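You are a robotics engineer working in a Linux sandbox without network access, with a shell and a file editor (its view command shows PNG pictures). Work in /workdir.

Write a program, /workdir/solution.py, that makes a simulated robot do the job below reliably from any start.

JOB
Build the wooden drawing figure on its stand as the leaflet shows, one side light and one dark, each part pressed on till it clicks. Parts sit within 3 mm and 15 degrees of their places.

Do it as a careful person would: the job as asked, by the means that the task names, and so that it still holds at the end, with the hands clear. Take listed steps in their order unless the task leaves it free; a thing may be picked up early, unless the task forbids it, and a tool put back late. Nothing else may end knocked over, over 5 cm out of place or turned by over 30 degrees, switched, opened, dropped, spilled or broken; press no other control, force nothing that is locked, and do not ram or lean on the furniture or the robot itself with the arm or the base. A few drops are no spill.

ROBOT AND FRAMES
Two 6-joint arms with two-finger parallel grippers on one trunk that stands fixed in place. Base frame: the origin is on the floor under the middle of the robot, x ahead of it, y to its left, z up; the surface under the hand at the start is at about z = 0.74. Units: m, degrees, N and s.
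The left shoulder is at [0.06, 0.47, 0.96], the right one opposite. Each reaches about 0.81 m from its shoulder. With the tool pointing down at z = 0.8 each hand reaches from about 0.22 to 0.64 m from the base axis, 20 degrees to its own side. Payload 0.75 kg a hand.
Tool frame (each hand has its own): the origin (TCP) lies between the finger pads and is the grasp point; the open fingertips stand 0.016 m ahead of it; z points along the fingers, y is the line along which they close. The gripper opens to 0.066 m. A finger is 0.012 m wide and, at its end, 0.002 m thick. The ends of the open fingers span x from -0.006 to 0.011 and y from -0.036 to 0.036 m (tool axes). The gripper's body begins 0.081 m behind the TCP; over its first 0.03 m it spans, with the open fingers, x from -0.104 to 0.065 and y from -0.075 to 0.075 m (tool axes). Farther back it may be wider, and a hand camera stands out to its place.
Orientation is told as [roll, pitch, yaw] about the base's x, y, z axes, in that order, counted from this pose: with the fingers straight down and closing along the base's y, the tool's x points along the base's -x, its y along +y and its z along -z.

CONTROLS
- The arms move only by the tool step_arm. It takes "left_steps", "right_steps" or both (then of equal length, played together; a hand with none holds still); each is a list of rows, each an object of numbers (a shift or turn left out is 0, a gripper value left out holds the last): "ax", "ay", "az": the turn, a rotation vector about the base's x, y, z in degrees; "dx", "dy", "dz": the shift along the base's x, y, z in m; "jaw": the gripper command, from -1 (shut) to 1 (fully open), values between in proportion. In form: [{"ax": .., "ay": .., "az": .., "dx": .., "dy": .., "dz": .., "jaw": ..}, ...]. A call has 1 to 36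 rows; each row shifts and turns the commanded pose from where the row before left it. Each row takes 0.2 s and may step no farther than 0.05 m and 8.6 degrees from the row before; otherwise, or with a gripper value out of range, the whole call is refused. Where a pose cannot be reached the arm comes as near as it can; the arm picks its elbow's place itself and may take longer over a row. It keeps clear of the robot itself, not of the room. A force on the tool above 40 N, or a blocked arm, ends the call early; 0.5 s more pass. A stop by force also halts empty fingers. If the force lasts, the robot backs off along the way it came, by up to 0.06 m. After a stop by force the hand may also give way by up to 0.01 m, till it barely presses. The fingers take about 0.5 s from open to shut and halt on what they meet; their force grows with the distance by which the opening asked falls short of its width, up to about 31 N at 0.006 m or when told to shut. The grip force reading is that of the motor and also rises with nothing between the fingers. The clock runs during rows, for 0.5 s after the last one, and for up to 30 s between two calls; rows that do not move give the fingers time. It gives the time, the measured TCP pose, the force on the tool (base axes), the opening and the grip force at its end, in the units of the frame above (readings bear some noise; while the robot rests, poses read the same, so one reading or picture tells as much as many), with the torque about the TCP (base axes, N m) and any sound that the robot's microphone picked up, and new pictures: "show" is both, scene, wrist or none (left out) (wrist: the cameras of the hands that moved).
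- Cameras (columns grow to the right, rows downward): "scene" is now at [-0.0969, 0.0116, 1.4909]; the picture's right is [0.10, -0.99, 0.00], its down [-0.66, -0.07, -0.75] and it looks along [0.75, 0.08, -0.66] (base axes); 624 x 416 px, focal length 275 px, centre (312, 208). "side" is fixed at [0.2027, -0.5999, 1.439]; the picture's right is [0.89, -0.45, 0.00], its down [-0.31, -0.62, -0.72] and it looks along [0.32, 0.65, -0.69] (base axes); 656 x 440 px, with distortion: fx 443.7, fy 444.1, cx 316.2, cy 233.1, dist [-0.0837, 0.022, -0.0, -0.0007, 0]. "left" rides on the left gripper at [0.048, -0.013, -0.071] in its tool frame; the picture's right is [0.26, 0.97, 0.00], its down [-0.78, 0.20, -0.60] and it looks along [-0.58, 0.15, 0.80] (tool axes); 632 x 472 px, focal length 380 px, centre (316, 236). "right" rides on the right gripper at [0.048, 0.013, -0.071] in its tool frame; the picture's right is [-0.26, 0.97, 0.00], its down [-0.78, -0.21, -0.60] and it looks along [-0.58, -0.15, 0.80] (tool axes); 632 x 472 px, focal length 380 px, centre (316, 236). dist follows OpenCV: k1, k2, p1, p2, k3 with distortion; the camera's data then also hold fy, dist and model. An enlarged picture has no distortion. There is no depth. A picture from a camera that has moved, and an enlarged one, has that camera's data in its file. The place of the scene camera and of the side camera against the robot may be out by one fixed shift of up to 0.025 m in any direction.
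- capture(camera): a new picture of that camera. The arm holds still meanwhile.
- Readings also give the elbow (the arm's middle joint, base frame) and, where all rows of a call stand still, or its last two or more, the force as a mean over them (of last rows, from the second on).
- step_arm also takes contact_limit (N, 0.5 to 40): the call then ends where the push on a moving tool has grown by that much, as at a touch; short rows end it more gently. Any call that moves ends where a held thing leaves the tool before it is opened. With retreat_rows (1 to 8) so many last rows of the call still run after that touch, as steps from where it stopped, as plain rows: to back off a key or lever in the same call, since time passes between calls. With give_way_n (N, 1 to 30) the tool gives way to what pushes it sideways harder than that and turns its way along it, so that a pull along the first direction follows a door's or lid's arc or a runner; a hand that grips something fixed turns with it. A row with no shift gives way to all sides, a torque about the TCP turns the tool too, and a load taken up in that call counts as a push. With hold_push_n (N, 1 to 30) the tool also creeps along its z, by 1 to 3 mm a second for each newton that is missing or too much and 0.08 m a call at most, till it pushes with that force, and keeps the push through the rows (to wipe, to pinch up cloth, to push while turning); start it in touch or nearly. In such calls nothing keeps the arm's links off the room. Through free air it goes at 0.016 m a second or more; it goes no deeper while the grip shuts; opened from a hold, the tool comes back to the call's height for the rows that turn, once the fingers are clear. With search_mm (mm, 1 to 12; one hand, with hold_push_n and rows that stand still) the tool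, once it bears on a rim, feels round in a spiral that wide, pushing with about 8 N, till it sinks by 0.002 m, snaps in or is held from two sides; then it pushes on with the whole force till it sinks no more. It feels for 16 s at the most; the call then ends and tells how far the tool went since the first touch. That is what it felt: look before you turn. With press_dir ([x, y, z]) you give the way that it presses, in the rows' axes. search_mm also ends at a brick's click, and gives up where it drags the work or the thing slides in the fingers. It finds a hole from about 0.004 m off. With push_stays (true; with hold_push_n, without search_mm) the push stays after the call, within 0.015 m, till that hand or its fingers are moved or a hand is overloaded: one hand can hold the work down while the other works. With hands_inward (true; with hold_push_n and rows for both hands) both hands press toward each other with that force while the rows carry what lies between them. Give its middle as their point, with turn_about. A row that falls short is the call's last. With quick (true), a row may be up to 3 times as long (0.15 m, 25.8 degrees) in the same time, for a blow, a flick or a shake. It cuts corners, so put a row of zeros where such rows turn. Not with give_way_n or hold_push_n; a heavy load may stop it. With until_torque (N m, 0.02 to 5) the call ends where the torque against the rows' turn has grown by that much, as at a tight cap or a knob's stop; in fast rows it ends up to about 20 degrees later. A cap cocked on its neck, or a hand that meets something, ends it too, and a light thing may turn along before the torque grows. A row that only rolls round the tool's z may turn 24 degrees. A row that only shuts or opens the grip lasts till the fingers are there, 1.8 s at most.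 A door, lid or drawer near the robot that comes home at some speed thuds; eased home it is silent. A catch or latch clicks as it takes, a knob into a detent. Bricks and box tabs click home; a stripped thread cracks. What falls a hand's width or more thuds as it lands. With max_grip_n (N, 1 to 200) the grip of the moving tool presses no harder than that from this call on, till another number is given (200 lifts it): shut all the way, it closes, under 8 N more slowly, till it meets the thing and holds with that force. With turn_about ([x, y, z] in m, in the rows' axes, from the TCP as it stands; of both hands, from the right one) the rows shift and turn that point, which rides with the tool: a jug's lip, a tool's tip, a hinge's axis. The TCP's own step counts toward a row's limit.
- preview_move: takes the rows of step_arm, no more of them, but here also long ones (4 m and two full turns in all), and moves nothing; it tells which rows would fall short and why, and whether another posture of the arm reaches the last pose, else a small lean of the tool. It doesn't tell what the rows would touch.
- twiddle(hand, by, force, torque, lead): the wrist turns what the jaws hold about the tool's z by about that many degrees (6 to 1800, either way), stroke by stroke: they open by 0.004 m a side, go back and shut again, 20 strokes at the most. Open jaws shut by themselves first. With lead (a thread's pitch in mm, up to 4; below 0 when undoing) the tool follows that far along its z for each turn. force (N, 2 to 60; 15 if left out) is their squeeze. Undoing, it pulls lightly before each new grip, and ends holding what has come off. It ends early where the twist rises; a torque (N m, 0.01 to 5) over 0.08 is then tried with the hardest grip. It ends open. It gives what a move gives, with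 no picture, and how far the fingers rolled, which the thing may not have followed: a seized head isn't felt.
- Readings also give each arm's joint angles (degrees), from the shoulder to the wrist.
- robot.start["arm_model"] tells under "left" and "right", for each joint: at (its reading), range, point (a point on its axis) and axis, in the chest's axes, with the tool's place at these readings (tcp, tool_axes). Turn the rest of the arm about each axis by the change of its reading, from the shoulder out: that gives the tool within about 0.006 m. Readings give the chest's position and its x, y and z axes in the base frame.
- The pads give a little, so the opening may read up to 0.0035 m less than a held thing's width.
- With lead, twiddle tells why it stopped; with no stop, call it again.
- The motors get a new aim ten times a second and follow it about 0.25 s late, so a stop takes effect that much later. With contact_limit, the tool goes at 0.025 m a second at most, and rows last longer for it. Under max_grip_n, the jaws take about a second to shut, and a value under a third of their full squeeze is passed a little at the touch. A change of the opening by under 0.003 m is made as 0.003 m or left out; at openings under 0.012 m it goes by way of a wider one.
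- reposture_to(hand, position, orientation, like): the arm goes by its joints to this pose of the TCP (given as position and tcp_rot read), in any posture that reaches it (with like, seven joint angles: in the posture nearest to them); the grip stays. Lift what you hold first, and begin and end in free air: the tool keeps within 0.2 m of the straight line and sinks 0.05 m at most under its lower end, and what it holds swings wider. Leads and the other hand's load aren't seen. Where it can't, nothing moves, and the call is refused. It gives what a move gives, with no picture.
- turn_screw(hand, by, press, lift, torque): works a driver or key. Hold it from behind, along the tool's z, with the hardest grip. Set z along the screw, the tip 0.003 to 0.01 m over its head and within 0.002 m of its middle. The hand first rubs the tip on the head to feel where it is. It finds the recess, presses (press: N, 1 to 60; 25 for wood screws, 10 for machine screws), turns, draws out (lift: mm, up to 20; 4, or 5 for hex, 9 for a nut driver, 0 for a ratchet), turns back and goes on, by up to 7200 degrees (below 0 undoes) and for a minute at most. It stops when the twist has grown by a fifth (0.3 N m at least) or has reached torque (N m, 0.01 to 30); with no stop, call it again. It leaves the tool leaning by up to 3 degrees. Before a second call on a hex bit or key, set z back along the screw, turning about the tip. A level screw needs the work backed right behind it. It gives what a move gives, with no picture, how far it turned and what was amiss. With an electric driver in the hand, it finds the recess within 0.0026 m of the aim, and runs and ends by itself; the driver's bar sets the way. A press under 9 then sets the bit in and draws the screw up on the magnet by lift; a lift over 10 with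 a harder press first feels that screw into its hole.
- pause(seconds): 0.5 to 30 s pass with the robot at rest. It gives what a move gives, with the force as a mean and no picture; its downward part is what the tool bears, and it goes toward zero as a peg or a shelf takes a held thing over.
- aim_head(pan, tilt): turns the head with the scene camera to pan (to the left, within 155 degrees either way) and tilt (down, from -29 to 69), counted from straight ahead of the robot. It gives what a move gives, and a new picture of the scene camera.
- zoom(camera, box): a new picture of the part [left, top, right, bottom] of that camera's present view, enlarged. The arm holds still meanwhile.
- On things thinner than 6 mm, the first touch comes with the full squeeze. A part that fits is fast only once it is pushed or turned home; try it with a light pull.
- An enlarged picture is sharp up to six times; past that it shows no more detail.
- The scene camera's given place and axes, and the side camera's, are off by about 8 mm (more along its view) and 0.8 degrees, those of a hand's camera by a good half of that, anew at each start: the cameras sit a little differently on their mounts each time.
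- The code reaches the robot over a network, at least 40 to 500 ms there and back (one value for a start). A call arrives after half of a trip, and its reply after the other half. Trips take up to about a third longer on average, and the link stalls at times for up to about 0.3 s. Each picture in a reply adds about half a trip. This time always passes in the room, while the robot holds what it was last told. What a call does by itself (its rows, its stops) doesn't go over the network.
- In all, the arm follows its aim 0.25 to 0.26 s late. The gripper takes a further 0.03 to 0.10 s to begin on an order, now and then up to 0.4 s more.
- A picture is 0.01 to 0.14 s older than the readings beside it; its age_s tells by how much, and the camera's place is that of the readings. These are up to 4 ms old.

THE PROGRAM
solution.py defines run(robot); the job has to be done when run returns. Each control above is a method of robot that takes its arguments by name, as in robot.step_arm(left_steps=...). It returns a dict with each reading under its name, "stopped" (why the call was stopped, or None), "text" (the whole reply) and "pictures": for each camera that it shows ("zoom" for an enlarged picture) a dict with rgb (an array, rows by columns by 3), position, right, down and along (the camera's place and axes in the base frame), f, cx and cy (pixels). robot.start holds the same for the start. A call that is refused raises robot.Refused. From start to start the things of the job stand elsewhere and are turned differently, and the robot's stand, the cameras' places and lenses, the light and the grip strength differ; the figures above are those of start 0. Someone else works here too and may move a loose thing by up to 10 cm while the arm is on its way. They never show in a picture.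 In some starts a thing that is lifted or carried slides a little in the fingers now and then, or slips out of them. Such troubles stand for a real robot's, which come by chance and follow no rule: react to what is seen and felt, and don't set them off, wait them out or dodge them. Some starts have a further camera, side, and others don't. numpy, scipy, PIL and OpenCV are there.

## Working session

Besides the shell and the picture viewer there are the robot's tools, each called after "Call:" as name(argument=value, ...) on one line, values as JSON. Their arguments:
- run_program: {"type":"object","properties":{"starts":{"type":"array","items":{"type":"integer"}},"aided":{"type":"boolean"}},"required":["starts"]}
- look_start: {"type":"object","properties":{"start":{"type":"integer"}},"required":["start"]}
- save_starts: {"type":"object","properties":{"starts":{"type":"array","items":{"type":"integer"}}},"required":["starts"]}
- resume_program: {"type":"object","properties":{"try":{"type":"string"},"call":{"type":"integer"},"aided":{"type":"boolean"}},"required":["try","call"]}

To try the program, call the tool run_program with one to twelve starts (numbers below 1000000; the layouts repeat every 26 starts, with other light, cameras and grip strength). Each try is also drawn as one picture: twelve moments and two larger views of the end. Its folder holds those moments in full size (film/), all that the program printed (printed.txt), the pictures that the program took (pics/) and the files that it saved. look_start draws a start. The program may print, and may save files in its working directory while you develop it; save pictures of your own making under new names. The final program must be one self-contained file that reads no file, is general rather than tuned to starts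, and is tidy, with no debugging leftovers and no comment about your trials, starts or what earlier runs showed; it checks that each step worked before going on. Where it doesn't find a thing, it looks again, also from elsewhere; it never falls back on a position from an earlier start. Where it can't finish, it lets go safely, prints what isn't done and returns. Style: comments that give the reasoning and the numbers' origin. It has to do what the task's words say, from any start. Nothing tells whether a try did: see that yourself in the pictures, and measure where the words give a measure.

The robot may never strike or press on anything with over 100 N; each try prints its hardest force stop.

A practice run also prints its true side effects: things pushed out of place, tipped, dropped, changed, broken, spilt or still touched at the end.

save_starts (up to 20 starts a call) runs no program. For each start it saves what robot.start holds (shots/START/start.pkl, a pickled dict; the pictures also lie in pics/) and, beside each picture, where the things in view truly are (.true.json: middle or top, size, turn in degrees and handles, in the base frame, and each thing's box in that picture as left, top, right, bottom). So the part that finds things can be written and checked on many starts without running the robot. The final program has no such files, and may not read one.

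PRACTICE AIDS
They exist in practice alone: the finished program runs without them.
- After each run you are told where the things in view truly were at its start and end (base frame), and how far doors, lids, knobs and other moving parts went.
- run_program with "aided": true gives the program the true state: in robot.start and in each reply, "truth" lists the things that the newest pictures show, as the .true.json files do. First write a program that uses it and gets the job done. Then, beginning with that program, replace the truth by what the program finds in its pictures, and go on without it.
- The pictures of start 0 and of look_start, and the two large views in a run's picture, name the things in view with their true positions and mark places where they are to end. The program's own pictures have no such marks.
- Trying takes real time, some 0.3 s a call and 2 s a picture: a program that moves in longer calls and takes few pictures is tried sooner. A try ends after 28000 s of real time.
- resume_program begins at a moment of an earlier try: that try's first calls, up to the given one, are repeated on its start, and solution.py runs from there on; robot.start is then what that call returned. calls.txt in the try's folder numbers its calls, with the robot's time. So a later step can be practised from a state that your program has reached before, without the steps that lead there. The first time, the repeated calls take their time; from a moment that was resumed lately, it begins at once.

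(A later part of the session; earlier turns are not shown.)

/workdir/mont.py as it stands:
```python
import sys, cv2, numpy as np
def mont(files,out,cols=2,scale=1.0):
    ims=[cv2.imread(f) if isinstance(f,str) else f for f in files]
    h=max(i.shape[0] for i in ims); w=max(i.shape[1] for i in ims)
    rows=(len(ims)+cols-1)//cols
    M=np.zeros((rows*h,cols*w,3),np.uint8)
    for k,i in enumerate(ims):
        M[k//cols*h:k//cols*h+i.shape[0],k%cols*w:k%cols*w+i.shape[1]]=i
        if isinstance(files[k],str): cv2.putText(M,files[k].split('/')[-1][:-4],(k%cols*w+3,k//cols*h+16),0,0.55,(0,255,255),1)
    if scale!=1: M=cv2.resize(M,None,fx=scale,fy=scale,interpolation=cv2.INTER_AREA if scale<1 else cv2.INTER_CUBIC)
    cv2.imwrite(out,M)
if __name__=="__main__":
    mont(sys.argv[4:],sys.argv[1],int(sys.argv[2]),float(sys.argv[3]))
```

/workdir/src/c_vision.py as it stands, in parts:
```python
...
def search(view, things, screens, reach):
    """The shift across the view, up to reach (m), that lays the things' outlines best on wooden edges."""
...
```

```bash
cd /workdir && for s in 4 7; do tail -n +7 runs/022_start$s/log.txt | grep -v "p    d\|p look\|p miss" | cut -c1-200; echo; done; tail -n 22 runs/022_start16/log.txt | cut -c1-330
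```

```text
c11 74s 44p stock doubtful [] MISSING ['dark hand']
c13 106s 52p stock doubtful ['stand', 'dark upper arm', 'dark foot', 'light foot'] dark hand:1.63 dark upper arm:1.56 dark foot:1.56 stand:1.45 MISSING []
c13 106s 52p site [459.9 73.2 749.6] True
c13 110s 57p STEP light foot left 6.52 False False [3.8 6.6 -6.4] [-3.2 -5.6 -7.7]
c23 137s 57p closed 42.50 43.63
c25 141s 57p held d007 lifo:0.87 [1.3 0.2 0.5] [-0.5 0.8 0.4] 42.50
c30 157s 58p put down [0.1 0.3 -0.3] [-6.3 9.0 8.1]
c34 164s 59p STEP light foot left 4.97 True False [0.0 -7.0 -7.2] [0.1 7.2 -7.0]
c45 193s 60p closed 42.50 43.64
c47 197s 60p held d014 lifo:0.70 [-0.3 0.5 -0.1] [1.4 -2.2 0.6] 42.50
c53 216s 62p sight [-11.8 -0.7 43.2] [2.2 -0.1 1.4] sigma [0.9 1.1 0.8] inhand [0.6 -0.5 -1.0] [-0.9 1.5 -0.4] off [-3.5 3.8 -2.5] [-1.9 0.1 -0.3]
c54 219s 62p lower 26.00 [-0.2 -1.2 25.4] [-10.0 6.9 3.5] [0.6 -0.1 0.3]
c55 220s 62p lower 20.00 [0.1 0.1 19.8] [-9.5 4.9 3.0] [0.5 -0.0 0.4]
c58 225s 62p sight [-0.2 0.4 19.3] [-0.1 0.0 -0.6] sigma [0.7 0.9 0.5] inhand [0.0 -0.0 0.1] [0.4 -0.1 0.3] off [-3.0 3.6 -2.5] [-1.7 0.2 -0.4]
c59 228s 62p lower 15.00 [-0.2 0.4 15.2] [2.4 -1.4 3.6] [0.4 -0.1 0.3]
c60 229s 63p lower 10.50 [0.4 -0.6 10.2] [-9.3 5.3 4.8] [0.6 0.0 0.4]
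c63 234s 63p sight [-0.6 -0.6 9.9] [-0.7 0.5 0.3] sigma [0.8 0.8 0.5] inhand [-0.0 -0.0 0.1] [0.2 0.6 -0.6] off [-3.1 3.9 -2.6] [-1.7 0.2 -0.4]
c64 236s 63p lower 5.00 [1.2 0.2 6.2] [-0.2 0.5 5.3] [0.5 0.6 -0.1]
c65 239s 63p lower 0.00 [0.8 0.4 1.4] [0.4 -1.2 6.4] [0.4 1.0 -0.8]
c68 244s 63p sight [-0.6 0.0 0.6] [0.6 2.9 1.2] sigma [1.6 0.8 0.7] inhand [-0.1 0.2 0.3] [-0.7 3.4 -0.2] off [-3.3 4.0 -3.2] [-2.2 0.1 -0.8]
c69 247s 63p push 3 [0.0 0.4 0.5] [-0.7 0.2 8.2] 42.50
c70 248s 63p reply step_arm None ['heard: snap']
c70 248s 63p push 6 [0.0 0.3 0.3] [-1.8 0.7 12.2] 42.50
c71 250s 63p push 9 [0.0 0.2 0.2] [1.7 -0.9 17.3] 42.50
c72 253s 63p push 12 [0.0 0.3 0.2] [-1.1 1.3 22.3] 42.50
c73 255s 63p push 15 [-0.1 0.2 0.1] [-6.6 3.3 24.3] 42.50
c74 257s 63p push 18 [-0.1 0.2 0.0] [-3.2 0.8 29.5] 42.50
c75 260s 63p push 22 [-0.3 0.2 -0.0] [-6.8 4.1 34.9] 42.50
c79 269s 64p sight [-0.4 -0.3 0.0] [-0.4 1.6 1.0] sigma [1.5 0.8 0.7] inhand [-0.1 -0.1 -0.1] [0.0 -1.7 -0.5] off [-3.0 4.0 -3.2] [-1.5 0.4 -0.4]
c80 272s 64p reply step_arm None ['heard: pop']

c9 65s 36p STEP light foot right 13.54 False False [3.2 -5.6 -7.7] [-3.8 6.6 -6.4]
c23 112s 37p closed 42.80 42.84
c25 116s 37p held d008 lifo:0.87 [-0.4 0.1 -0.9] [2.3 0.2 -3.6] 42.80
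c30 136s 39p put down [1.4 -0.2 1.6] [-6.0 -8.7 12.2]
c34 147s 43p STEP light foot right 11.36 True False [-0.0 8.2 -5.7] [0.2 -5.7 -8.2]
c44 166s 44p closed 42.80 43.63
c46 169s 44p held d015 lifo:0.83 [0.5 0.1 -0.8] [2.7 -0.1 1.5] 42.80
c52 200s 46p sight [30.9 3.0 31.9] [0.9 -0.9 -4.6] sigma [0.6 1.4 0.6] inhand [0.9 -0.2 -1.0] [-1.5 2.6 0.1] off [0.5 -15.1 -2.3] [3.3 -2.7 1.1]
c53 206s 46p lower 26.00 [11.2 10.2 26.1] [-10.9 -12.6 7.0] [-1.5 1.5 -0.2]
c54 210s 46p lower 20.00 [12.0 13.0 21.2] [-1.5 -10.6 7.7] [-1.5 1.5 -0.9]
c57 214s 47p sight [12.5 13.3 23.0] [0.2 0.6 -1.6] sigma [1.6 4.4 1.8] inhand [-0.1 -0.1 0.1] [-1.4 -0.1 -0.9] off [0.3 -16.5 -0.7] [4.2 -3.4 2.1]
c58 218s 47p lower 15.00 [12.8 14.6 15.8] [-6.4 -13.2 7.6] [-1.5 1.5 -1.4]
c59 221s 47p lower 10.50 [12.7 14.4 10.6] [3.3 -6.7 7.1] [-1.5 1.5 -1.5]
c62 226s 47p sight [11.5 13.5 11.5] [-0.5 2.7 -2.4] sigma [1.3 4.4 1.3] inhand [-0.5 0.4 0.3] [-0.4 -3.6 -0.2] off [-0.1 -16.5 0.1] [4.2 -2.5 3.2]
c63 230s 47p lower 26.00 [5.1 4.9 22.1] [9.2 1.4 -7.3] [-1.5 1.5 0.4]
c64 233s 47p lower 20.00 [4.5 5.3 20.7] [-9.2 -10.6 6.1] [-1.5 1.5 0.0]
c67 237s 48p sight [3.9 5.5 20.7] [0.2 1.7 -0.0] sigma [2.4 4.6 2.2] inhand [0.0 -0.2 -0.1] [-0.0 -2.5 -0.1] off [0.0 -16.5 0.1] [3.6 -1.4 2.8]
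c68 241s 48p lower 15.00 [5.0 2.4 10.7] [-2.6 -4.5 4.0] [-1.5 1.5 1.5]
c69 243s 48p lower 10.50 [3.8 2.9 10.9] [-6.0 -8.7 2.5] [-1.5 1.5 1.3]
c72 247s 48p sight [4.5 3.2 10.2] [-0.6 -1.6 0.2] sigma [2.6 4.5 2.0] inhand [0.1 0.0 -0.3] [-0.3 -0.1 -0.1] off [0.4 -16.2 -0.4] [2.9 0.2 2.9]
c73 250s 48p lower 26.00 [4.2 0.6 21.6] [11.8 4.8 -7.8] [-1.5 1.5 1.5]
c74 253s 48p lower 20.00 [3.9 1.3 21.0] [-9.2 -10.6 7.1] [-1.5 1.5 1.0]
c77 257s 48p sight [3.4 2.6 20.5] [0.0 -0.0 -1.1] sigma [2.0 4.0 2.2] inhand [-0.1 -0.1 0.2] [0.7 -0.9 0.3] off [1.4 -15.9 -0.7] [2.7 1.0 2.9]
c78 260s 48p lower 15.00 [3.5 1.0 15.1] [-7.4 -7.7 5.3] [-1.5 1.5 0.9]
c79 263s 48p lower 10.50 [3.4 1.1 11.0] [-8.7 -9.5 7.2] [-1.5 1.5 0.6]
c82 267s 49p sight [3.4 2.5 9.6] [-0.2 0.0 0.4] sigma [2.0 4.5 1.7] inhand [-0.0 0.1 0.0] [1.0 -0.2 0.4] off [3.0 -16.2 -1.6] [1.1 1.1 1.9]
c83 270s 49p lower 5.00 [3.5 4.0 6.2] [3.7 -3.6 5.2] [-1.5 1.5 -0.0]
c84 272s 49p lower 0.00 [3.3 4.3 5.4] [0.4 -5.6 9.2] [-1.5 1.5 -1.5]
c87 276s 49p sight [2.7 4.8 5.3] [0.4 -0.3 -0.4] sigma [2.7 4.4 1.5] inhand [-0.1 -0.1 0.1] [-0.5 0.4 -0.2] off [3.4 -16.0 -1.5] [1.5 1.4 1.8]
c88 279s 49p push 3 [2.8 5.0 5.1] [-2.8 -8.3 14.3] 42.80
c89 281s 49p push 6 [2.3 4.9 3.9] [1.3 -3.5 15.6] 42.80
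c90 283s 49p push 9 [2.2 4.6 -1.4] [-2.8 -4.1 14.8] 42.40
c91 285s 49p push 12 [2.2 4.7 -1.5] [4.5 -0.8 18.7] 42.40
c92 287s 49p push 15 [2.2 4.7 -1.6] [4.7 -0.7 22.1] 42.40
c93 289s 49p push 18 [2.2 4.6 -1.6] [3.4 -0.6 25.8] 42.40
c94 291s 49p push 22 [2.3 4.6 -1.7] [1.1 -2.0 31.8] 42.40
c98 300s 50p sight [3.3 4.6 -1.1] [0.8 -0.0 0.8] sigma [3.4 8.0 1.9] inhand [-0.2 0.2 0.4] [-0.2 -0.9 -0.3] off [4.0 -18.0 -1.2] [0.9 1.9 0.3]
c101 308s 51p STEP dark foot right 10.05 False True [-2.9 -0.4 -9.6] [-9.4 -1.8 2.9]
c104 325s 54p stock doubtful ['dark upper arm', 'dark foot', 'dark shin'] dark upper arm:1.59 dark foot:1.49 dark shin:1.32 MISSING []
c104 327s 57p STEP dark foot right 6.02 False False [-2.5 4.3 -8.7] [-4.3 7.5 5.0]
c116 356s 57p closed 42.80 43.76
c118 361s 58p held d049 dafo:0.68 [0.3 0.1 -3.1] [0.6 -6.3 -1.8] 42.80
c123 380s 58p put down [-0.8 3.3 5.9] [-10.5 -4.8 17.0]
c127 390s 60p stock doubtful ['dark foot'] dark foot:1.36 MISSING []
c127 390s 60p STEP dark foot right 7.67 True False [-0.0 7.6 -6.5] [0.2 -6.5 -7.6]
c129 397s 61p stock doubtful ['dark foot'] dark foot:1.44 MISSING []
c129 397s 61p STEP dark foot right 7.26 True False [0.0 6.9 -7.3] [-0.2 7.3 6.9]
c143 429s 63p closed 42.80 43.64
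c145 435s 63p held d059 dafo:0.70 [-3.5 -0.1 -0.2] [-0.6 4.8 0.1] 42.80
c151 464s 65p sight [20.5 -0.9 45.1] [0.8 1.4 -0.4] sigma [4.7 2.7 5.2] inhand [-0.0 -0.1 0.5] [0.3 2.2 -0.3] off [-0.5 -17.1 6.0] [0.3 1.6 1.2]
c152 467s 65p lower 26.00 [-0.5 0.8 24.7] [-10.1 -7.3 2.5] [-0.4 -0.2 0.6]
c153 468s 65p lower 20.00 [0.2 -0.5 19.4] [2.9 1.8 2.7] [-0.2 -0.2 0.9]
c156 472s 66p sight [-2.5 -0.9 19.4] [-0.6 2.4 2.0] sigma [3.4 1.6 4.2] inhand [-0.4 -0.3 1.4] [1.5 2.6 -0.5] off [-0.6 -15.5 7.6] [0.3 1.5 0.2]
c157 475s 66p lower 15.00 [-0.5 -1.2 14.6] [9.6 6.2 -5.8] [0.4 -0.4 1.1]
c158 477s 66p lower 10.50 [0.9 -1.5 9.0] [-9.3 -5.5 3.5] [1.1 0.0 1.5]
c161 480s 66p sight [-0.8 -1.2 8.6] [-2.1 0.2 0.9] sigma [3.2 1.4 5.6] inhand [-0.7 -0.1 1.2] [1.6 2.9 0.5] off [-0.1 -14.3 9.0] [0.8 -0.9 -0.2]
c162 483s 66p lower 5.00 [-1.3 0.5 5.4] [10.7 6.2 -5.3] [0.9 -0.7 1.3]
c163 486s 66p lower 0.00 [-1.4 0.2 4.4] [-0.8 -0.6 8.1] [0.8 -1.3 -0.9]
c166 490s 67p sight [-2.0 0.7 3.4] [0.5 0.6 0.7] sigma [2.8 1.2 5.2] inhand [-0.2 -0.1 0.4] [0.2 0.9 0.0] off [-0.3 -14.2 8.0] [0.5 -1.5 -0.8]
c167 493s 67p push 3 [-1.8 0.4 2.6] [-1.3 -0.6 12.3] 42.80
c168 495s 67p push 6 [-1.7 0.4 2.5] [-0.8 -1.2 15.4] 42.80
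c169 497s 67p push 9 [-1.6 0.4 2.4] [-1.0 -1.1 19.2] 42.80
c170 500s 67p push 12 [-1.6 0.5 2.3] [-3.7 -1.5 25.7] 42.80
c171 502s 67p push 15 [-1.0 0.2 1.8] [-7.8 -4.8 26.0] 42.80
c172 505s 67p push 18 [-1.0 0.2 1.7] [-6.4 -4.1 30.5] 42.80
c173 508s 67p push 22 [-0.8 0.3 1.5] [-2.6 -2.4 33.3] 42.80
c177 517s 67p sight [-0.8 -1.2 3.6] [-0.3 -1.5 -0.4] sigma [3.0 1.1 4.8] inhand [0.6 0.3 -1.4] [1.8 0.4 1.7] off [-2.5 -13.0 8.4] [-1.4 -3.8 -1.6]
c180 522s 68p STEP light shin left 0.09 True False [0.2 -9.4 -3.3] [0.1 3.3 -9.4]
c183 536s 69p stock doubtful ['light shin', 'light forearm'] MISSING ['light shin', 'light forearm']
c190 560s 84p stock doubtful ['dark thigh', 'hips', 'light upper arm', 'dark forearm', 'chest', 'dark upper arm', 'dark shin'] dark thigh:1.76 light shin:1.75 dark upper arm:1.71 light upper arm:1.67 
c190 561s 84p STEP light shin left 0.74 True False [0.2 -8.3 -5.5] [-0.1 -5.5 8.3]
c192 583s 89p stock doubtful ['light shin', 'light upper arm', 'dark forearm', 'chest'] light upper arm:1.19 MISSING ['light shin', 'chest', 'dark forearm']
c199 607s 99p stock doubtful ['hips', 'light upper arm'] light shin:1.75 light upper arm:1.67 dark forearm:1.64 chest:1.60 hips:1.50 MISSING []
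c199 608s 99p STEP light shin left 3.62 True False [0.2 -7.7 -6.4] [0.0 6.4 -7.7]
c209 633s 100p closed 15.60 14.68
c211 637s 100p held d081 lish:0.86 [0.2 -0.1 0.2] [-0.6 0.7 -0.8] 15.60
c217 667s 103p sight [2.3 17.0 22.7] [1.2 4.0 -1.7] sigma [2.8 3.1 2.8] inhand [-0.2 0.1 0.3] [0.3 0.3 -0.4] off [-14.7 -13.2 -22.6] [-2.9 -2.9 -3.0]
c218 674s 103p lower 26.00 [8.7 8.7 23.1] [15.9 -9.2 -2.7] [-1.5 -1.5 1.4]
c219 678s 103p lower 20.00 [8.8 9.8 16.9] [-9.2 11.5 4.1] [-1.5 -1.5 1.5]
c222 683s 103p sight [7.5 11.6 15.3] [-0.3 1.9 0.1] sigma [3.3 3.3 3.7] inhand [-0.8 0.3 0.9] [0.5 2.7 -0.6] off [-14.2 -10.0 -24.5] [-1.9 -6.3 -2.9]
c223 687s 103p lower 15.00 [9.8 8.4 15.2] [12.9 -5.3 -3.4] [-1.5 -1.5 1.3]
c224 691s 103p lower 10.50 [12.8 12.1 9.7] [-4.3 7.6 5.3] [-1.5 -1.5 1.5]
c227 696s 104p sight [9.0 13.1 12.0] [1.5 3.2 5.3] sigma [3.1 2.9 2.5] inhand [-0.1 0.0 0.2] [-0.1 -1.3 -0.1] off [-15.4 -10.1 -21.0] [-2.7 -3.8 -7.2]
c228 702s 104p lower 26.00 [9.6 8.7 23.8] [4.3 0.0 -4.9] [-1.5 -1.5 1.5]
c229 705s 104p lower 20.00 [14.0 8.3 23.1] [-8.9 12.8 4.3] [-1.5 -1.5 -0.1]
c232 709s 104p sight [13.5 9.1 22.7] [0.2 -1.0 1.4] sigma [3.0 2.7 2.4] inhand [0.0 -0.0 -0.0] [-0.3 -0.6 0.0] off [-15.2 -9.8 -20.9] [-2.7 -2.7 -6.8]
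c233 713s 104p lower 15.00 [14.6 7.3 21.3] [1.4 3.7 5.5] [-1.5 -1.5 -1.5]
c234 717s 104p lower 10.50 [14.6 11.2 8.5] [-0.2 5.8 5.4] [-1.5 -1.5 -0.6]
c237 723s 105p sight [12.6 9.5 8.7] [-0.4 0.6 1.9] sigma [3.0 3.0 2.1] inhand [0.0 0.0 -0.0] [-0.2 -0.8 -0.1] off [-15.8 -11.7 -20.4] [-2.1 -2.3 -7.4]
c238 729s 105p lower 26.00 [10.9 7.2 24.9] [13.8 -7.4 -6.5] [-1.5 -1.5 -0.1]
c239 732s 105p lower 20.00 [14.8 10.3 19.7] [4.1 1.7 3.8] [-1.5 -1.5 0.1]
c242 737s 105p sight [14.0 9.4 18.1] [-2.2 0.9 1.0] sigma [3.5 3.2 2.6] inhand [0.0 -0.0 0.0] [-0.2 -2.8 -0.1] off [-13.7 -11.7 -20.3] [-0.8 -1.8 -7.7]
c243 742s 105p lower 15.00 [16.8 9.5 19.0] [2.6 2.5 -3.6] [-1.5 -1.5 -1.5]
c244 746s 105p lower 10.50 [15.7 13.4 7.3] [5.0 0.4 3.8] [-1.5 -1.5 0.0]
c247 752s 106p sight [14.1 10.0 6.5] [-6.0 0.0 1.5] sigma [3.4 3.1 2.3] inhand [0.2 -0.1 -0.0] [-0.3 -5.6 -0.1] off [-13.7 -11.8 -20.7] [-0.1 -2.6 -7.4]
c248 758s 106p lower 5.00 [12.7 9.3 5.2] [-11.1 14.2 2.1] [-1.5 -1.5 -0.2]
c249 762s 106p lower 0.00 [10.8 11.3 -5.8] [-5.6 9.5 2.7] [-1.5 -1.5 1.5]
c252 767s 106p sight [8.8 7.3 -5.0] [-5.7 -0.1 0.7] sigma [2.7 2.8 2.0] inhand [-0.8 0.1 0.3] [0.2 -5.5 -0.1] off [-15.1 -11.6 -20.3] [-0.4 -3.3 -6.4]
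c253 771s 106p push 3 [6.3 8.0 -12.7] [-2.9 6.3 4.3] 15.40
c254 774s 106p push 6 [2.9 8.2 -18.8] [-9.5 11.4 5.6] 15.40
c255 776s 107p push 9 [3.7 7.6 -19.4] [9.5 -3.5 8.7] 15.20
c256 778s 107p push 12 [3.4 7.7 -19.7] [-2.2 6.1 10.7] 15.20
c257 781s 107p push 15 [1.5 8.9 -25.7] [2.7 0.5 12.3] 14.60
c258 783s 107p push 18 [1.6 11.3 -31.7] [-2.1 4.6 12.8] 13.90
c259 786s 107p push 22 [1.9 13.1 -37.1] [-0.6 2.0 13.7] 12.70
c263 799s 107p sight [-2.1 2.2 -22.0] [-7.4 2.1 -2.7] sigma [3.0 4.5 3.4] inhand [-0.1 0.2 -0.4] [-0.3 -3.1 -0.0] off [-14.6 -14.7 -20.7] [1.9 -3.6 -5.1]

c9 64s 36p stock doubtful [] light hand:1.78 light shin:1.78 dark shin:1.76 head:1.75 light upper arm:1.74 light thigh:1.72 stand:1.72 dark hand:1.71 dark foot:1.70 dark thigh:1.70 dark upper arm:1.67 chest:1.66 hips:1.66 dark forearm:1.64 light forearm:1.60 MISSING ['light foot']
c9 65s 37p look left d001 liha:0.93 lish:0.88 he:0.93 liupar:0.86 lith:0.87 st:0.92 lifa:0.78 bo:0.89 [12.8 3.9 0.7] [-1.0 1.5 -0.5]
c9 66s 38p stock doubtful [] MISSING ['light foot']
c9 67s 39p look right d002 dash:0.90 st:0.73 daha:0.88 dafo:0.85 dath:0.87 daupar:0.86 ch:0.83 dafa:0.86 bo:0.93 [7.3 8.8 4.1] [-2.6 0.8 1.2]
c9 70s 41p stock doubtful [] MISSING ['light foot']
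c11 95s 42p look right d003 st:0.85 ch:0.77 bo:0.88 [5.5 -2.5 7.3] [-1.7 1.6 1.6]
c11 96s 44p stock doubtful [] light foot:1.42 MISSING []
c11 96s 44p site [464.2 24.6 749.9] True
c11 102s 49p STEP light foot left 36.78 False True [0.6 -7.7 -6.4] [1.0 6.4 -7.6]
c14 114s 50p look left d004 ch:0.00 lifo:0.72 [5.5 -3.5 3.8] [1.5 4.0 -3.5]
c17 118s 50p look left d005 lifo:0.73 [5.8 -3.6 1.0] [1.4 4.8 -3.3]
c17 118s 50p miss [-0.6 0.1 -26.5] [0.3 4.3 3.1] tips 8.87 [0.4 0.3 0.5]
c18 126s 50p miss [-5.4 0.1 -13.1] [0.2 -0.2 -0.2] tips 13.56 [-0.7 1.4 -1.5]
c20 131s 50p look left d006 lifo:0.67 [5.1 -4.1 0.5] [1.6 4.9 -3.2]
c20 131s 50p miss [-7.9 0.4 -3.6] [2.3 -0.5 1.4] tips 9.07 [-1.5 1.4 -1.5]
c24 157s 50p look left d007 lifo:0.69 [5.5 -4.1 -0.4] [1.6 4.6 -3.4]
c24 157s 50p miss [-6.3 3.5 -3.3] [-1.0 -2.6 -3.2] tips 8.64 [-1.5 0.8 -1.5]
c27 174s 50p look left d008 lifo:0.72 [5.4 -4.7 -0.2] [1.5 4.4 -3.5]
c27 174s 50p miss [-8.3 5.1 -1.0] [-2.4 -4.4 -3.2] tips 8.08 [-1.5 0.5 -1.5]
c29 177s 50p closed 14.60 43.09
c33 206s 50p held d009 lifo:0.27 [2.2 0.1 -1.1] [0.8 -1.3 -2.3] 14.20
c34 210s 51p reply step_arm None ['left hand out of reach, approached as far as the arm can: row 7 (row 7: joint 6 at its end (1 is at the shoulder); short by 0.009 m and 2.0 degrees)']
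```

```bash
cd /workdir && cat > rawv.py <<'E'
import re,sys
t=open(sys.argv[1]+'/raw.txt').read().split('\n#'); a,b_=int(sys.argv[2]),int(sys.argv[3]); s=sys.argv[4]
for b in t:
    m=re.match(r'#?(\d+) (\w+) (.*)',b)
    n=int(m[1])
    if a<=n<=b_:
        g=lambda k: (re.search(k+r': (.*)',b) or ['',''])[1]
        print(n,g('time_s'),m[2][:4],m[3][:62].ljust(62),g(s+'_position'),g(s+'_tcp_rot'),g(s+'_force'),g(s+'_moment'),g(s+'_finger_gap'),g(s+'_joint angles') if len(sys.argv)>5 else '',g('heard'))
E
python3 rawv.py runs/022_start4 63 83 left; ls runs/022_start4 | tail -12; python3 mont.py v/a.png 3 0.7 runs/022_start4/d02[5-9].jpg runs/022_start4/d030.jpg runs/022_start4/film/*.png 2>/dev/null | tail -1; ls runs/022_start4/film
```

```text
63  capt {'camera': 'left'}                                                   
64 131.3 step {'left_steps': ('3 rows', [-0.0001, 0.0033, -0.0077], None)}   [0.4527, 0.0931, 0.7936] [0.9, -45.3, -92.0] [-0.2, 0.5, 5.3] [0.17, 0.04, 0.1] 0.0425  
65 132.5 step {'left_steps': ('2 rows', [-0.0025, 0.002, -0.008], None)}     [0.4529, 0.0935, 0.7888] [1.1, -45.5, -92.1] [0.4, -1.2, 6.4] [0.1, 0.04, 0.03] 0.0425  
66  zoom {'camera': 'scene', 'box': [219.16461909904268, 176.4122544100       
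67  zoom {'camera': 'right', 'box': [214.97538895502962, 42.46633082168       
68  capt {'camera': 'left'}                                                   
69 135.0 step {'left_steps': ('1 rows', [-0.0022, 0.0019, -0.0061], None)}   [0.4529, 0.0936, 0.7885] [1.0, -45.6, -91.9] [-0.7, 0.2, 8.2] [-0.08, 0.02, -0.17] 0.0425  
70 136.0 step {'left_steps': ('1 rows', [-0.0023, 0.0019, -0.006], None)}    [0.4529, 0.0936, 0.7883] [0.7, -45.7, -91.6] [-1.8, 0.7, 12.2] [-0.02, 0.11, -0.14] 0.0425  snap
71 136.9 step {'left_steps': ('1 rows', [-0.0023, 0.002, -0.006], None)}     [0.4528, 0.0936, 0.7882] [0.7, -45.7, -91.6] [1.7, -0.9, 17.3] [0.14, 0.34, -0.22] 0.0425  
72 137.9 step {'left_steps': ('1 rows', [-0.0024, 0.002, -0.0059], None)}    [0.4529, 0.0936, 0.7882] [0.6, -45.8, -91.4] [-1.1, 1.3, 22.3] [0.17, 0.39, -0.2] 0.0425  
73 138.9 step {'left_steps': ('1 rows', [-0.0025, 0.002, -0.0059], None)}    [0.4528, 0.0937, 0.7882] [0.3, -45.7, -91.1] [-6.6, 3.3, 24.3] [-0.12, 0.36, -0.23] 0.0425  
74 139.9 step {'left_steps': ('1 rows', [-0.0025, 0.0021, -0.0059], None)}   [0.4528, 0.0937, 0.7881] [0.2, -45.7, -90.9] [-3.2, 0.8, 29.5] [-0.06, 0.4, -0.42] 0.0425  
75 141.1 step {'left_steps': ('2 rows', [-0.0034, 0.0028, -0.0077], None)}   [0.4529, 0.0938, 0.7881] [0.0, -45.6, -90.6] [-6.8, 4.1, 34.9] [0.0, 0.58, -0.36] 0.0425  
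76 142.8 step {'left_steps': ('5 rows', [0.0193, -0.0192, 0.0527], None)}    [0.4526, 0.0935, 0.7881] [0.2, -45.6, -91.1] [-0.6, -0.1, -1.3] [-0.01, 0.03, 0.15] 0.0425  
77  zoom {'camera': 'scene', 'box': [219.1623757908904, 176.39271134474       
78  zoom {'camera': 'right', 'box': [215.12490170533096, 43.13270688716       
79  capt {'camera': 'left'}                                                   
80 145.5 step {'left_steps': ('1 rows', [0, 0, 0], 0.5606060606060606)}      [0.4524, 0.094, 0.7882] [0.6, -45.4, -91.7] [-0.3, 0.4, 0.6] [-0.09, 0.08, -0.08] 0.0518  pop
81 146.5 step {'left_steps': ('1 rows', [0, 0, 0], None)}                    [0.4525, 0.094, 0.7883] [0.6, -45.3, -91.7] [-0.2, 0.1, 0.0] [-0.12, 0.08, -0.11] 0.0518  
82 148.9 step {'left_steps': ('8 rows', [-0.0003, 0.0641, 0.0479], None)}    [0.4544, 0.1555, 0.8327] [0.6, -45.4, -91.7] [10.1, -5.8, -5.2] [-0.01, 0.02, 0.24] 0.0515  
d028.pkl
d029.jpg
d029.pkl
d030.jpg
d030.pkl
film
film.png
log.txt
pics
printed.txt
raw.txt
solution.py
00_0s.png
01_5s.png
02_58s.png
03_64s.png
04_76s.png
05_83s.png
06_100s.png
07_107s.png
08_125s.png
09_132s.png
10_149s.png
11_149s.png
```

```bash
cd /workdir && ls runs/022_start4/d0*.jpg | tail -8; python3 mont.py v/a.png 3 0.8 $(ls runs/022_start4/d0*.jpg | tail -6); grep -n -i "pop" runs/022_start4/raw.txt; grep -A22 "^#80 " runs/022_start4/raw.txt | cut -c1-200
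```

```text
runs/022_start4/d023.jpg
runs/022_start4/d024.jpg
runs/022_start4/d025.jpg
runs/022_start4/d026.jpg
runs/022_start4/d027.jpg
runs/022_start4/d028.jpg
runs/022_start4/d029.jpg
runs/022_start4/d030.jpg
1057:heard: pop
#80 step_arm {'left_steps': ('1 rows', [0, 0, 0], 0.5606060606060606)} 
time_s: 145.5
left_position: [0.4524, 0.094, 0.7882]
left_tcp_rot: [0.6, -45.4, -91.7]
left_force: [-0.3, 0.4, 0.6]
left_mean force: [-0.8, 0.31, -0.06]
left_moment: [-0.09, 0.08, -0.08]
left_finger_gap: 0.0518
left_grasp_force: 0.5
left_joint angles: [30.6, 42.5, 0.0, 92.4, 68.1, 41.7, -113.2]
left_elbow: [0.2722, 0.3439, 1.1409]
right_position: [0.383, -0.0985, 0.8523]
right_tcp_rot: [54.5, -30.9, 15.9]
right_force: [-1.5, -0.8, 1.8]
right_mean force: [-0.85, -0.95, 1.31]
right_moment: [0.02, -0.02, 0.01]
right_finger_gap: 0.0659
right_grasp_force: 0.0
right_joint angles: [32.6, 28.2, 0.0, 116.3, 101.0, 45.0, -85.4]
right_elbow: [0.2239, -0.365, 1.1962]
left joints allow a turn about the tool's z of: [60.0, -290.0]
chest position: [-0.0001, 0.0, 0.96]
chest axes: [[1.0, 0.0, 0.0], [0.0, 1.0, 0.0], [0.0, 0.0, 1.0]]
```

View /workdir/v/a.png

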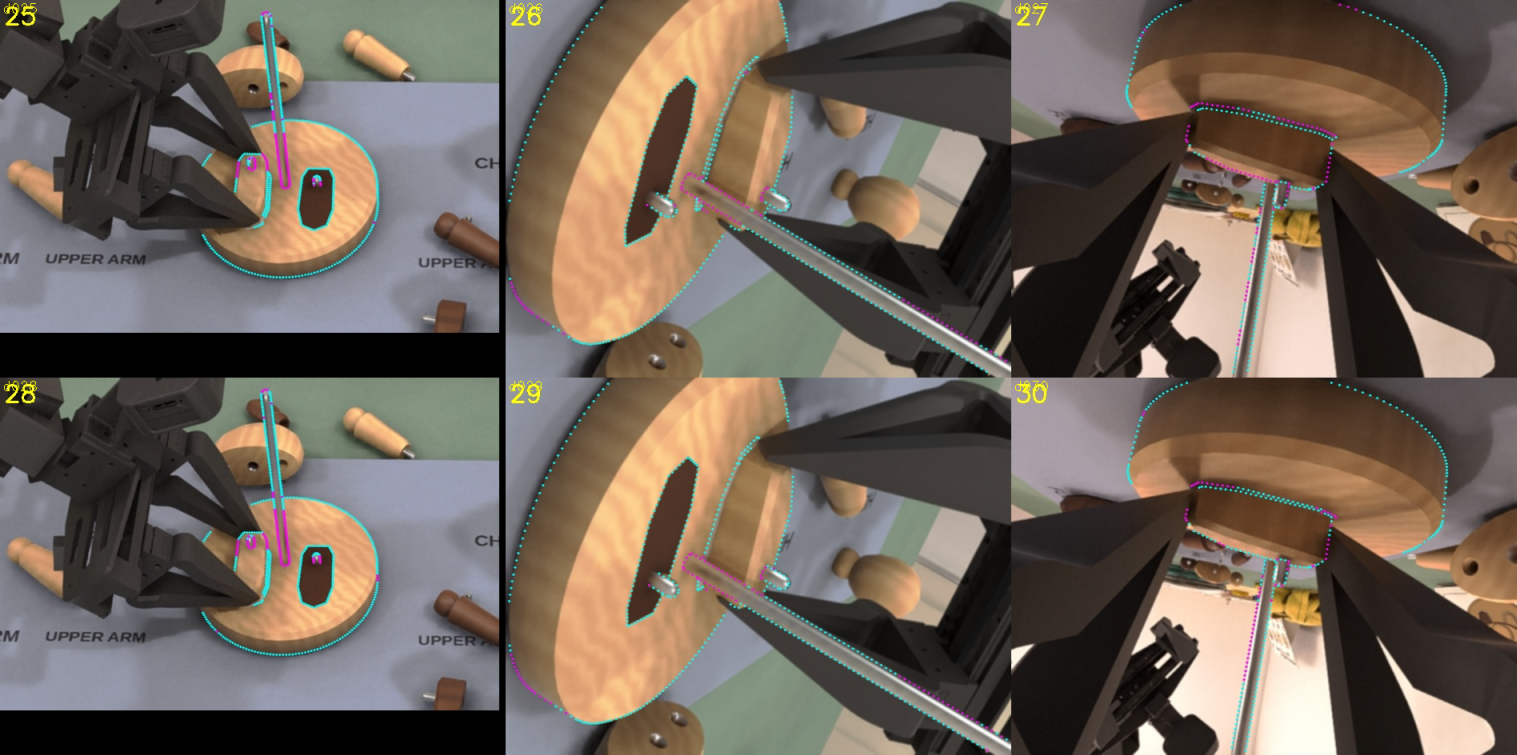

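```bash
cd /workdir && ls && wc -l src/*.py
```

```text
a2.py
a4.py
a5.py
a6.py
ba.pkl
build.sh
dev.py
e1.py
e2.py
e3.py
e4.py
e5.py
e6.py
e7.py
e8.py
e9.py
fingerfit.py
fingerfit2.py
fits.pkl
kin.py
mkstates.py
mont.py
pics
plot.py
rawv.py
runs
shapeba.py
shapefit.py
shapes0.py
shots
solution.py
src
st.py
start0
states
t1.py
t2.py
t3.py
t_survey.py
v
   94 src/a_geo.py
  149 src/b_shapes.py
  271 src/c_vision.py
  197 src/d_arm.py
  250 src/e_survey.py
  397 src/f_plan.py
  242 src/g_cell.py
   99 src/h_job.py
  178 src/i_work.py
   43 src/z_debug.py
 1920 total
```

```bash
cd /workdir && cat src/a_geo.py src/b_shapes.py
```

```text
import collections
import functools
import itertools

import cv2
import numpy as np
from scipy.sparse.csgraph import dijkstra
from scipy.spatial import ConvexHull, KDTree
from scipy.spatial.transform import Rotation

MM = 1e-3
DEG = np.pi / 180
UP = np.array([0.0, 0.0, 1.0])


# ---------------------------------------------------------------------------
# Poses (4 x 4 matrices)
# ---------------------------------------------------------------------------

def unit(v):
    v = np.asarray(v, float)
    return v / (np.linalg.norm(v, axis=-1, keepdims=True) + 1e-12)


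def pose(rot=None, at=(0, 0, 0)):
    out = np.eye(4)
    if rot is not None:
        out[:3, :3] = rot
    out[:3, 3] = at
    return out


def shift(x=0.0, y=0.0, z=0.0):
    return pose(None, (x, y, z))


def turn(vector, about=(0, 0, 0)):
    """The turn by a rotation vector about a point."""
    rot = cv2.Rodrigues(np.array(vector, float))[0]
    return pose(rot, about - rot @ np.asarray(about, float))


def rx(angle):
    return turn((angle, 0, 0))


def ry(angle):
    return turn((0, angle, 0))


def rz(angle):
    return turn((0, 0, angle))


def rotvec(T):
    return Rotation.from_matrix(T[:3, :3]).as_rotvec()


def inv(T):
    return np.linalg.inv(T)


def apply(T, points):
    return np.asarray(points, float) @ T[:3, :3].T + T[:3, 3]


def frame(z, x, at=(0, 0, 0)):
    """The pose with this z axis whose x axis is nearest to x."""
    z = unit(z)
    x = unit(np.asarray(x, float) - z * (z @ x))
    return pose(np.column_stack([x, np.cross(z, x), z]), at)


def swing(a, b):
    """The rotation vector of the shortest turn from direction a to b."""
    axis = np.cross(unit(a), unit(b))
    return unit(axis) * np.arctan2(np.linalg.norm(axis), unit(a) @ unit(b))


def angle(a, b):
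    return np.linalg.norm(swing(a, b))


def gap(A, B):
    """Distance and angle between two poses."""
    return np.linalg.norm(A[:3, 3] - B[:3, 3]), np.linalg.norm(rotvec(inv(A) @ B))


def blend(A, B, share):
    """The pose that share of the straight way from A to B."""
    rot = turn(rotvec(B @ inv(A)) * share)[:3, :3] @ A[:3, :3]
    return pose(rot, A[:3, 3] + share * (B[:3, 3] - A[:3, 3]))


# ---------------------------------------------------------------------------
# Shapes
# ---------------------------------------------------------------------------
# Sizes are in mm, measured from the outlines in close-up pictures. A part's frame has its origin
# at the mouth of its hole and z up along the figure; x runs from the light side to the dark one,
# and the toes point along -y. Turned pieces are given as (height, radius).

PROFILES = {
    "pin": [(0, 2.0), (6.6, 2.0), (8, 1.0)],
    "shin ball": [(0, 5.8), (2, 6.9), (4.5, 7.1), (6.8, 6.75), (9.5, 5.2)],
    "shin": [(9.7, 5.9), (10.6, 6.2), (29, 8.0), (41.4, 8.9), (51.4, 8.3), (56, 6.4)],
    "thigh ball": [(0, 6.6), (2.3, 8), (5.5, 8.4), (8.1, 7.9), (11.2, 6.1)],
    "thigh": [(10.9, 6.3), (11.9, 7.9), (32.2, 10.1), (46, 11.1), (57, 10.5), (62, 8.2)],
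    "upper arm ball": [(0, 6.5), (2.6, 8), (5.5, 8.3), (8, 7.9), (10.7, 6.4)],
    "upper arm": [(11, 6.9), (12, 9.1), (44.5, 7.2), (48, 5.8)],
    "forearm ball": [(0, 5.4), (2, 6.5), (4.2, 6.8), (6.5, 6.4), (8.7, 5.1)],
    "forearm": [(8.8, 5.3), (9.8, 6.5), (33, 5.65), (36, 4.4)],
    "hand ball": [(0, 5.4), (2, 6.5), (4.2, 6.8), (6.5, 6.4), (9.6, 5), (12.8, 3.9)],
    "hand": [(10, 6.5), (16, 9.1), (24, 9.45), (31.9, 7.5), (36, 3.4)],
    "hips": [(0, 29.2), (3.2, 31), (11.9, 31), (24, 27), (32.3, 19.7)],
    "chest ball": [(0, 10), (4, 12.3), (7.8, 13), (12.5, 12.3), (16, 9.7)],
    "chest": [(15, 17.3), (18.2, 21), (41, 26.7), (55, 28.6), (63, 25.8)],
    "shoulder": [(42.5, 3.6), (45, 7.7), (47.2, 9.5), (52.8, 11.2), (58, 10.4), (59.5, 8)],
    "head ball": [(0, 5.8), (2.2, 7.1), (4.9, 7.6), (7.4, 7.3), (10, 5.7)],
    "head": [(8.6, 6.1), (15.2, 10.1), (19, 12.3), (28, 14.55), (35.7, 14), (42.6, 10.3), (46, 4)],
    "stand": [(0, 55), (14.7, 55), (18, 51.7)],
    "rod": [(18, 2.5), (160, 2.5), (162, 1.6)],
}
# Depth over width of the pieces that are oval.
OVAL = {"hand": 0.51, "hips": 0.54, "chest": 0.57}
# Corners (half width, y, height) of a foot and of its print on the stand.
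FOOT = [(5.1, 11.8, 0), (7.7, 6.6, 0), (8.4, -17.6, 0), (5.7, -28.4, 0), (0.6, -31.3, 0),
        (5.6, 12, 0.9), (8.4, 6.7, 1), (9.05, -18, 1), (6.2, -29, 1), (0.7, -32, 1),
        (5.6, 12, 14), (8.4, 6.7, 13.9), (9.05, -18, 11.8), (6.2, -29, 9.6), (0.7, -32, 9.1),
        (4.35, 9.7, 16), (6.7, 5.4, 16), (7.1, -17.5, 14.1), (3.75, -29.2, 11.7)]
PRINT = [(6.5, 13, 18.1), (9.5, 6.3, 18.1), (10.3, -18.2, 18.1), (7.3, -30, 18.1), (0.4, -33.5, 18.1)]
LEGS, SHOULDERS, PIN = 19.0, 37.5, 8.0
# The board that the kit lies on: its size, and its parking pins as (across, along) from its middle.
BOARD = (250, 600, 9)
BOARD_PINS = ([(9, s * v) for s in (-1, 1) for v in (110, 185, 255)]
              + [(-70, s * v) for s in (-1, 1) for v in (185, 255)] + [(86, -135), (86, 221)])
TABLE = 0.74
FLOOR = TABLE + BOARD[2] * MM


class Piece:
    """A convex piece: its corners, its faces' planes, and what it looks like."""

    def __init__(self, corners, stuff):
        self.points, self.stuff = np.asarray(corners, float) * MM, stuff
        planes = ConvexHull(self.points, qhull_options="QJ").equations
        self.planes = planes[np.unique(planes.round(3), axis=0, return_index=True)[1]]

    def outside(self, points):
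        """How far points lie outside, at least (below 0: inside)."""
        return (points @ self.planes[:, :3].T + self.planes[:, 3]).max(-1)


def turned(name, stuff, x=0.0, z=0.0):
    height, radius = np.array(PROFILES[name], float).T[..., None]
    around = np.linspace(0, 2 * np.pi, int(np.clip(radius.max() * 4, 12, 56)) // 4 * 4, endpoint=False)
    rings = [x + radius * np.cos(around), radius * OVAL.get(name, 1) * np.sin(around), z + height + 0 * around]
    return Piece(np.stack(rings, -1).reshape(-1, 3), stuff)


def mirrored(corners, stuff, x=0.0):
    return Piece(np.vstack([corners, np.multiply(corners, (-1, 1, 1))]) + (x, 0, 0), stuff)


def box(xs, ys, zs, stuff="black"):
    return Piece(list(itertools.product(xs, ys, zs)), stuff)


def kind_of(name):
    return name.replace("light ", "").replace("dark ", "")


def height_of(name):
    """Where a part's pin begins (mm)."""
    return 16 if "foot" in name else PROFILES[kind_of(name)][-1][0]


def pieces_of(name):
    kind, wood, top = kind_of(name), "dark" if "dark" in name else "light", height_of(name)
    if kind == "stand":
        return [turned("stand", wood), turned("rod", "metal"),
                mirrored(PRINT, "cream", -LEGS), turned("pin", "metal", -LEGS, top),
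                mirrored(PRINT, "dark", LEGS), turned("pin", "metal", LEGS, top)]
    out = [mirrored(FOOT, wood)] if kind == "foot" else [turned(k, wood) for k in (kind, kind + " ball") if k in PROFILES]
    if kind not in ("hand", "head"):
        out.append(turned("pin", "metal", 0, top))
    if kind == "chest":
        for x, stuff in ((-SHOULDERS, "light"), (SHOULDERS, "dark")):
            out += [turned("shoulder", stuff, x), turned("pin", "metal", x, height_of("shoulder"))]
    return out


class Thing:
    """Rigid pieces with a pose."""

    def __init__(self, name, T, pieces=None):
        self.name, self.T = name, T
        self.pieces = pieces or SHAPES[name]
        self.points = np.vstack([piece.points for piece in self.pieces])
        solid = np.vstack([piece.points for piece in self.pieces if piece.stuff != "metal"])
        self.middle = (solid.min(0) + solid.max(0)) / 2
        self.score, self.seen, self.merit = 0.0, 0, 0.0

    @property
    def centre(self):
        return apply(self.T, self.middle)


def both(*kinds):
    return [shade + kind for kind in kinds for shade in ("light ", "dark ")]


# The leaflet's order.
ORDER = both("foot", "shin", "thigh") + ["hips", "chest", "head"] + both("upper arm", "forearm", "hand")
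SHAPES = {name: pieces_of(name) for name in ["stand"] + ORDER}


def seat_of(name):
    """A part's place in the stand's frame."""
    kind = kind_of(name)
    stack = ["stand", "foot", "shin", "thigh", "hips"]
    arm = ["shoulder", "upper arm", "forearm", "hand"]
    stack += arm if kind in arm else ["chest", "head"]
    x = (SHOULDERS if kind in arm else LEGS) * (("dark" in name) - ("light" in name))
    return shift(x * MM, 0, sum(height_of(k) for k in stack[:stack.index(kind)]) * MM)


# A finger's edges, as (z, half width, distance beyond half the opening). Its middle lies at x = 2.4.
FINGER = [(16, 4.6, 0.1), (16, 5.7, 0.9), (-14, 14.5, 2.7), (-14, 11.6, 14.7), (-60, 30, 7), (-60, 28, 36)]
PADS = 2.4
# The rest of a hand, from its outline (x, z) and half width: rail, camera, bracket opposite the camera, wrist.
HAND_BODY = [Piece([(x, side * half, z) for x, z in outline for side in (-1, 1)], "black") for outline, half in (
    ([(-38, -81), (30, -81), (30, -112), (-38, -112)], 75),
    ([(65, -83), (57, -70), (40, -79), (25, -88), (48, -93)], 24),
    ([(-106, -92), (-117, -116), (-74, -141), (-36, -138), (-36, -110)], 25),
    ([(-36, -112), (36, -112), (36, -235), (-36, -235)], 36))]


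@functools.cache
def fingers(opening, edges=6):
    return [Piece([(PADS + s * half, side * (opening / MM / 2 + y), z) for z, half, y in FINGER[:edges] for s in (-1, 1)],
                  "black") for side in (-1, 1)]
```

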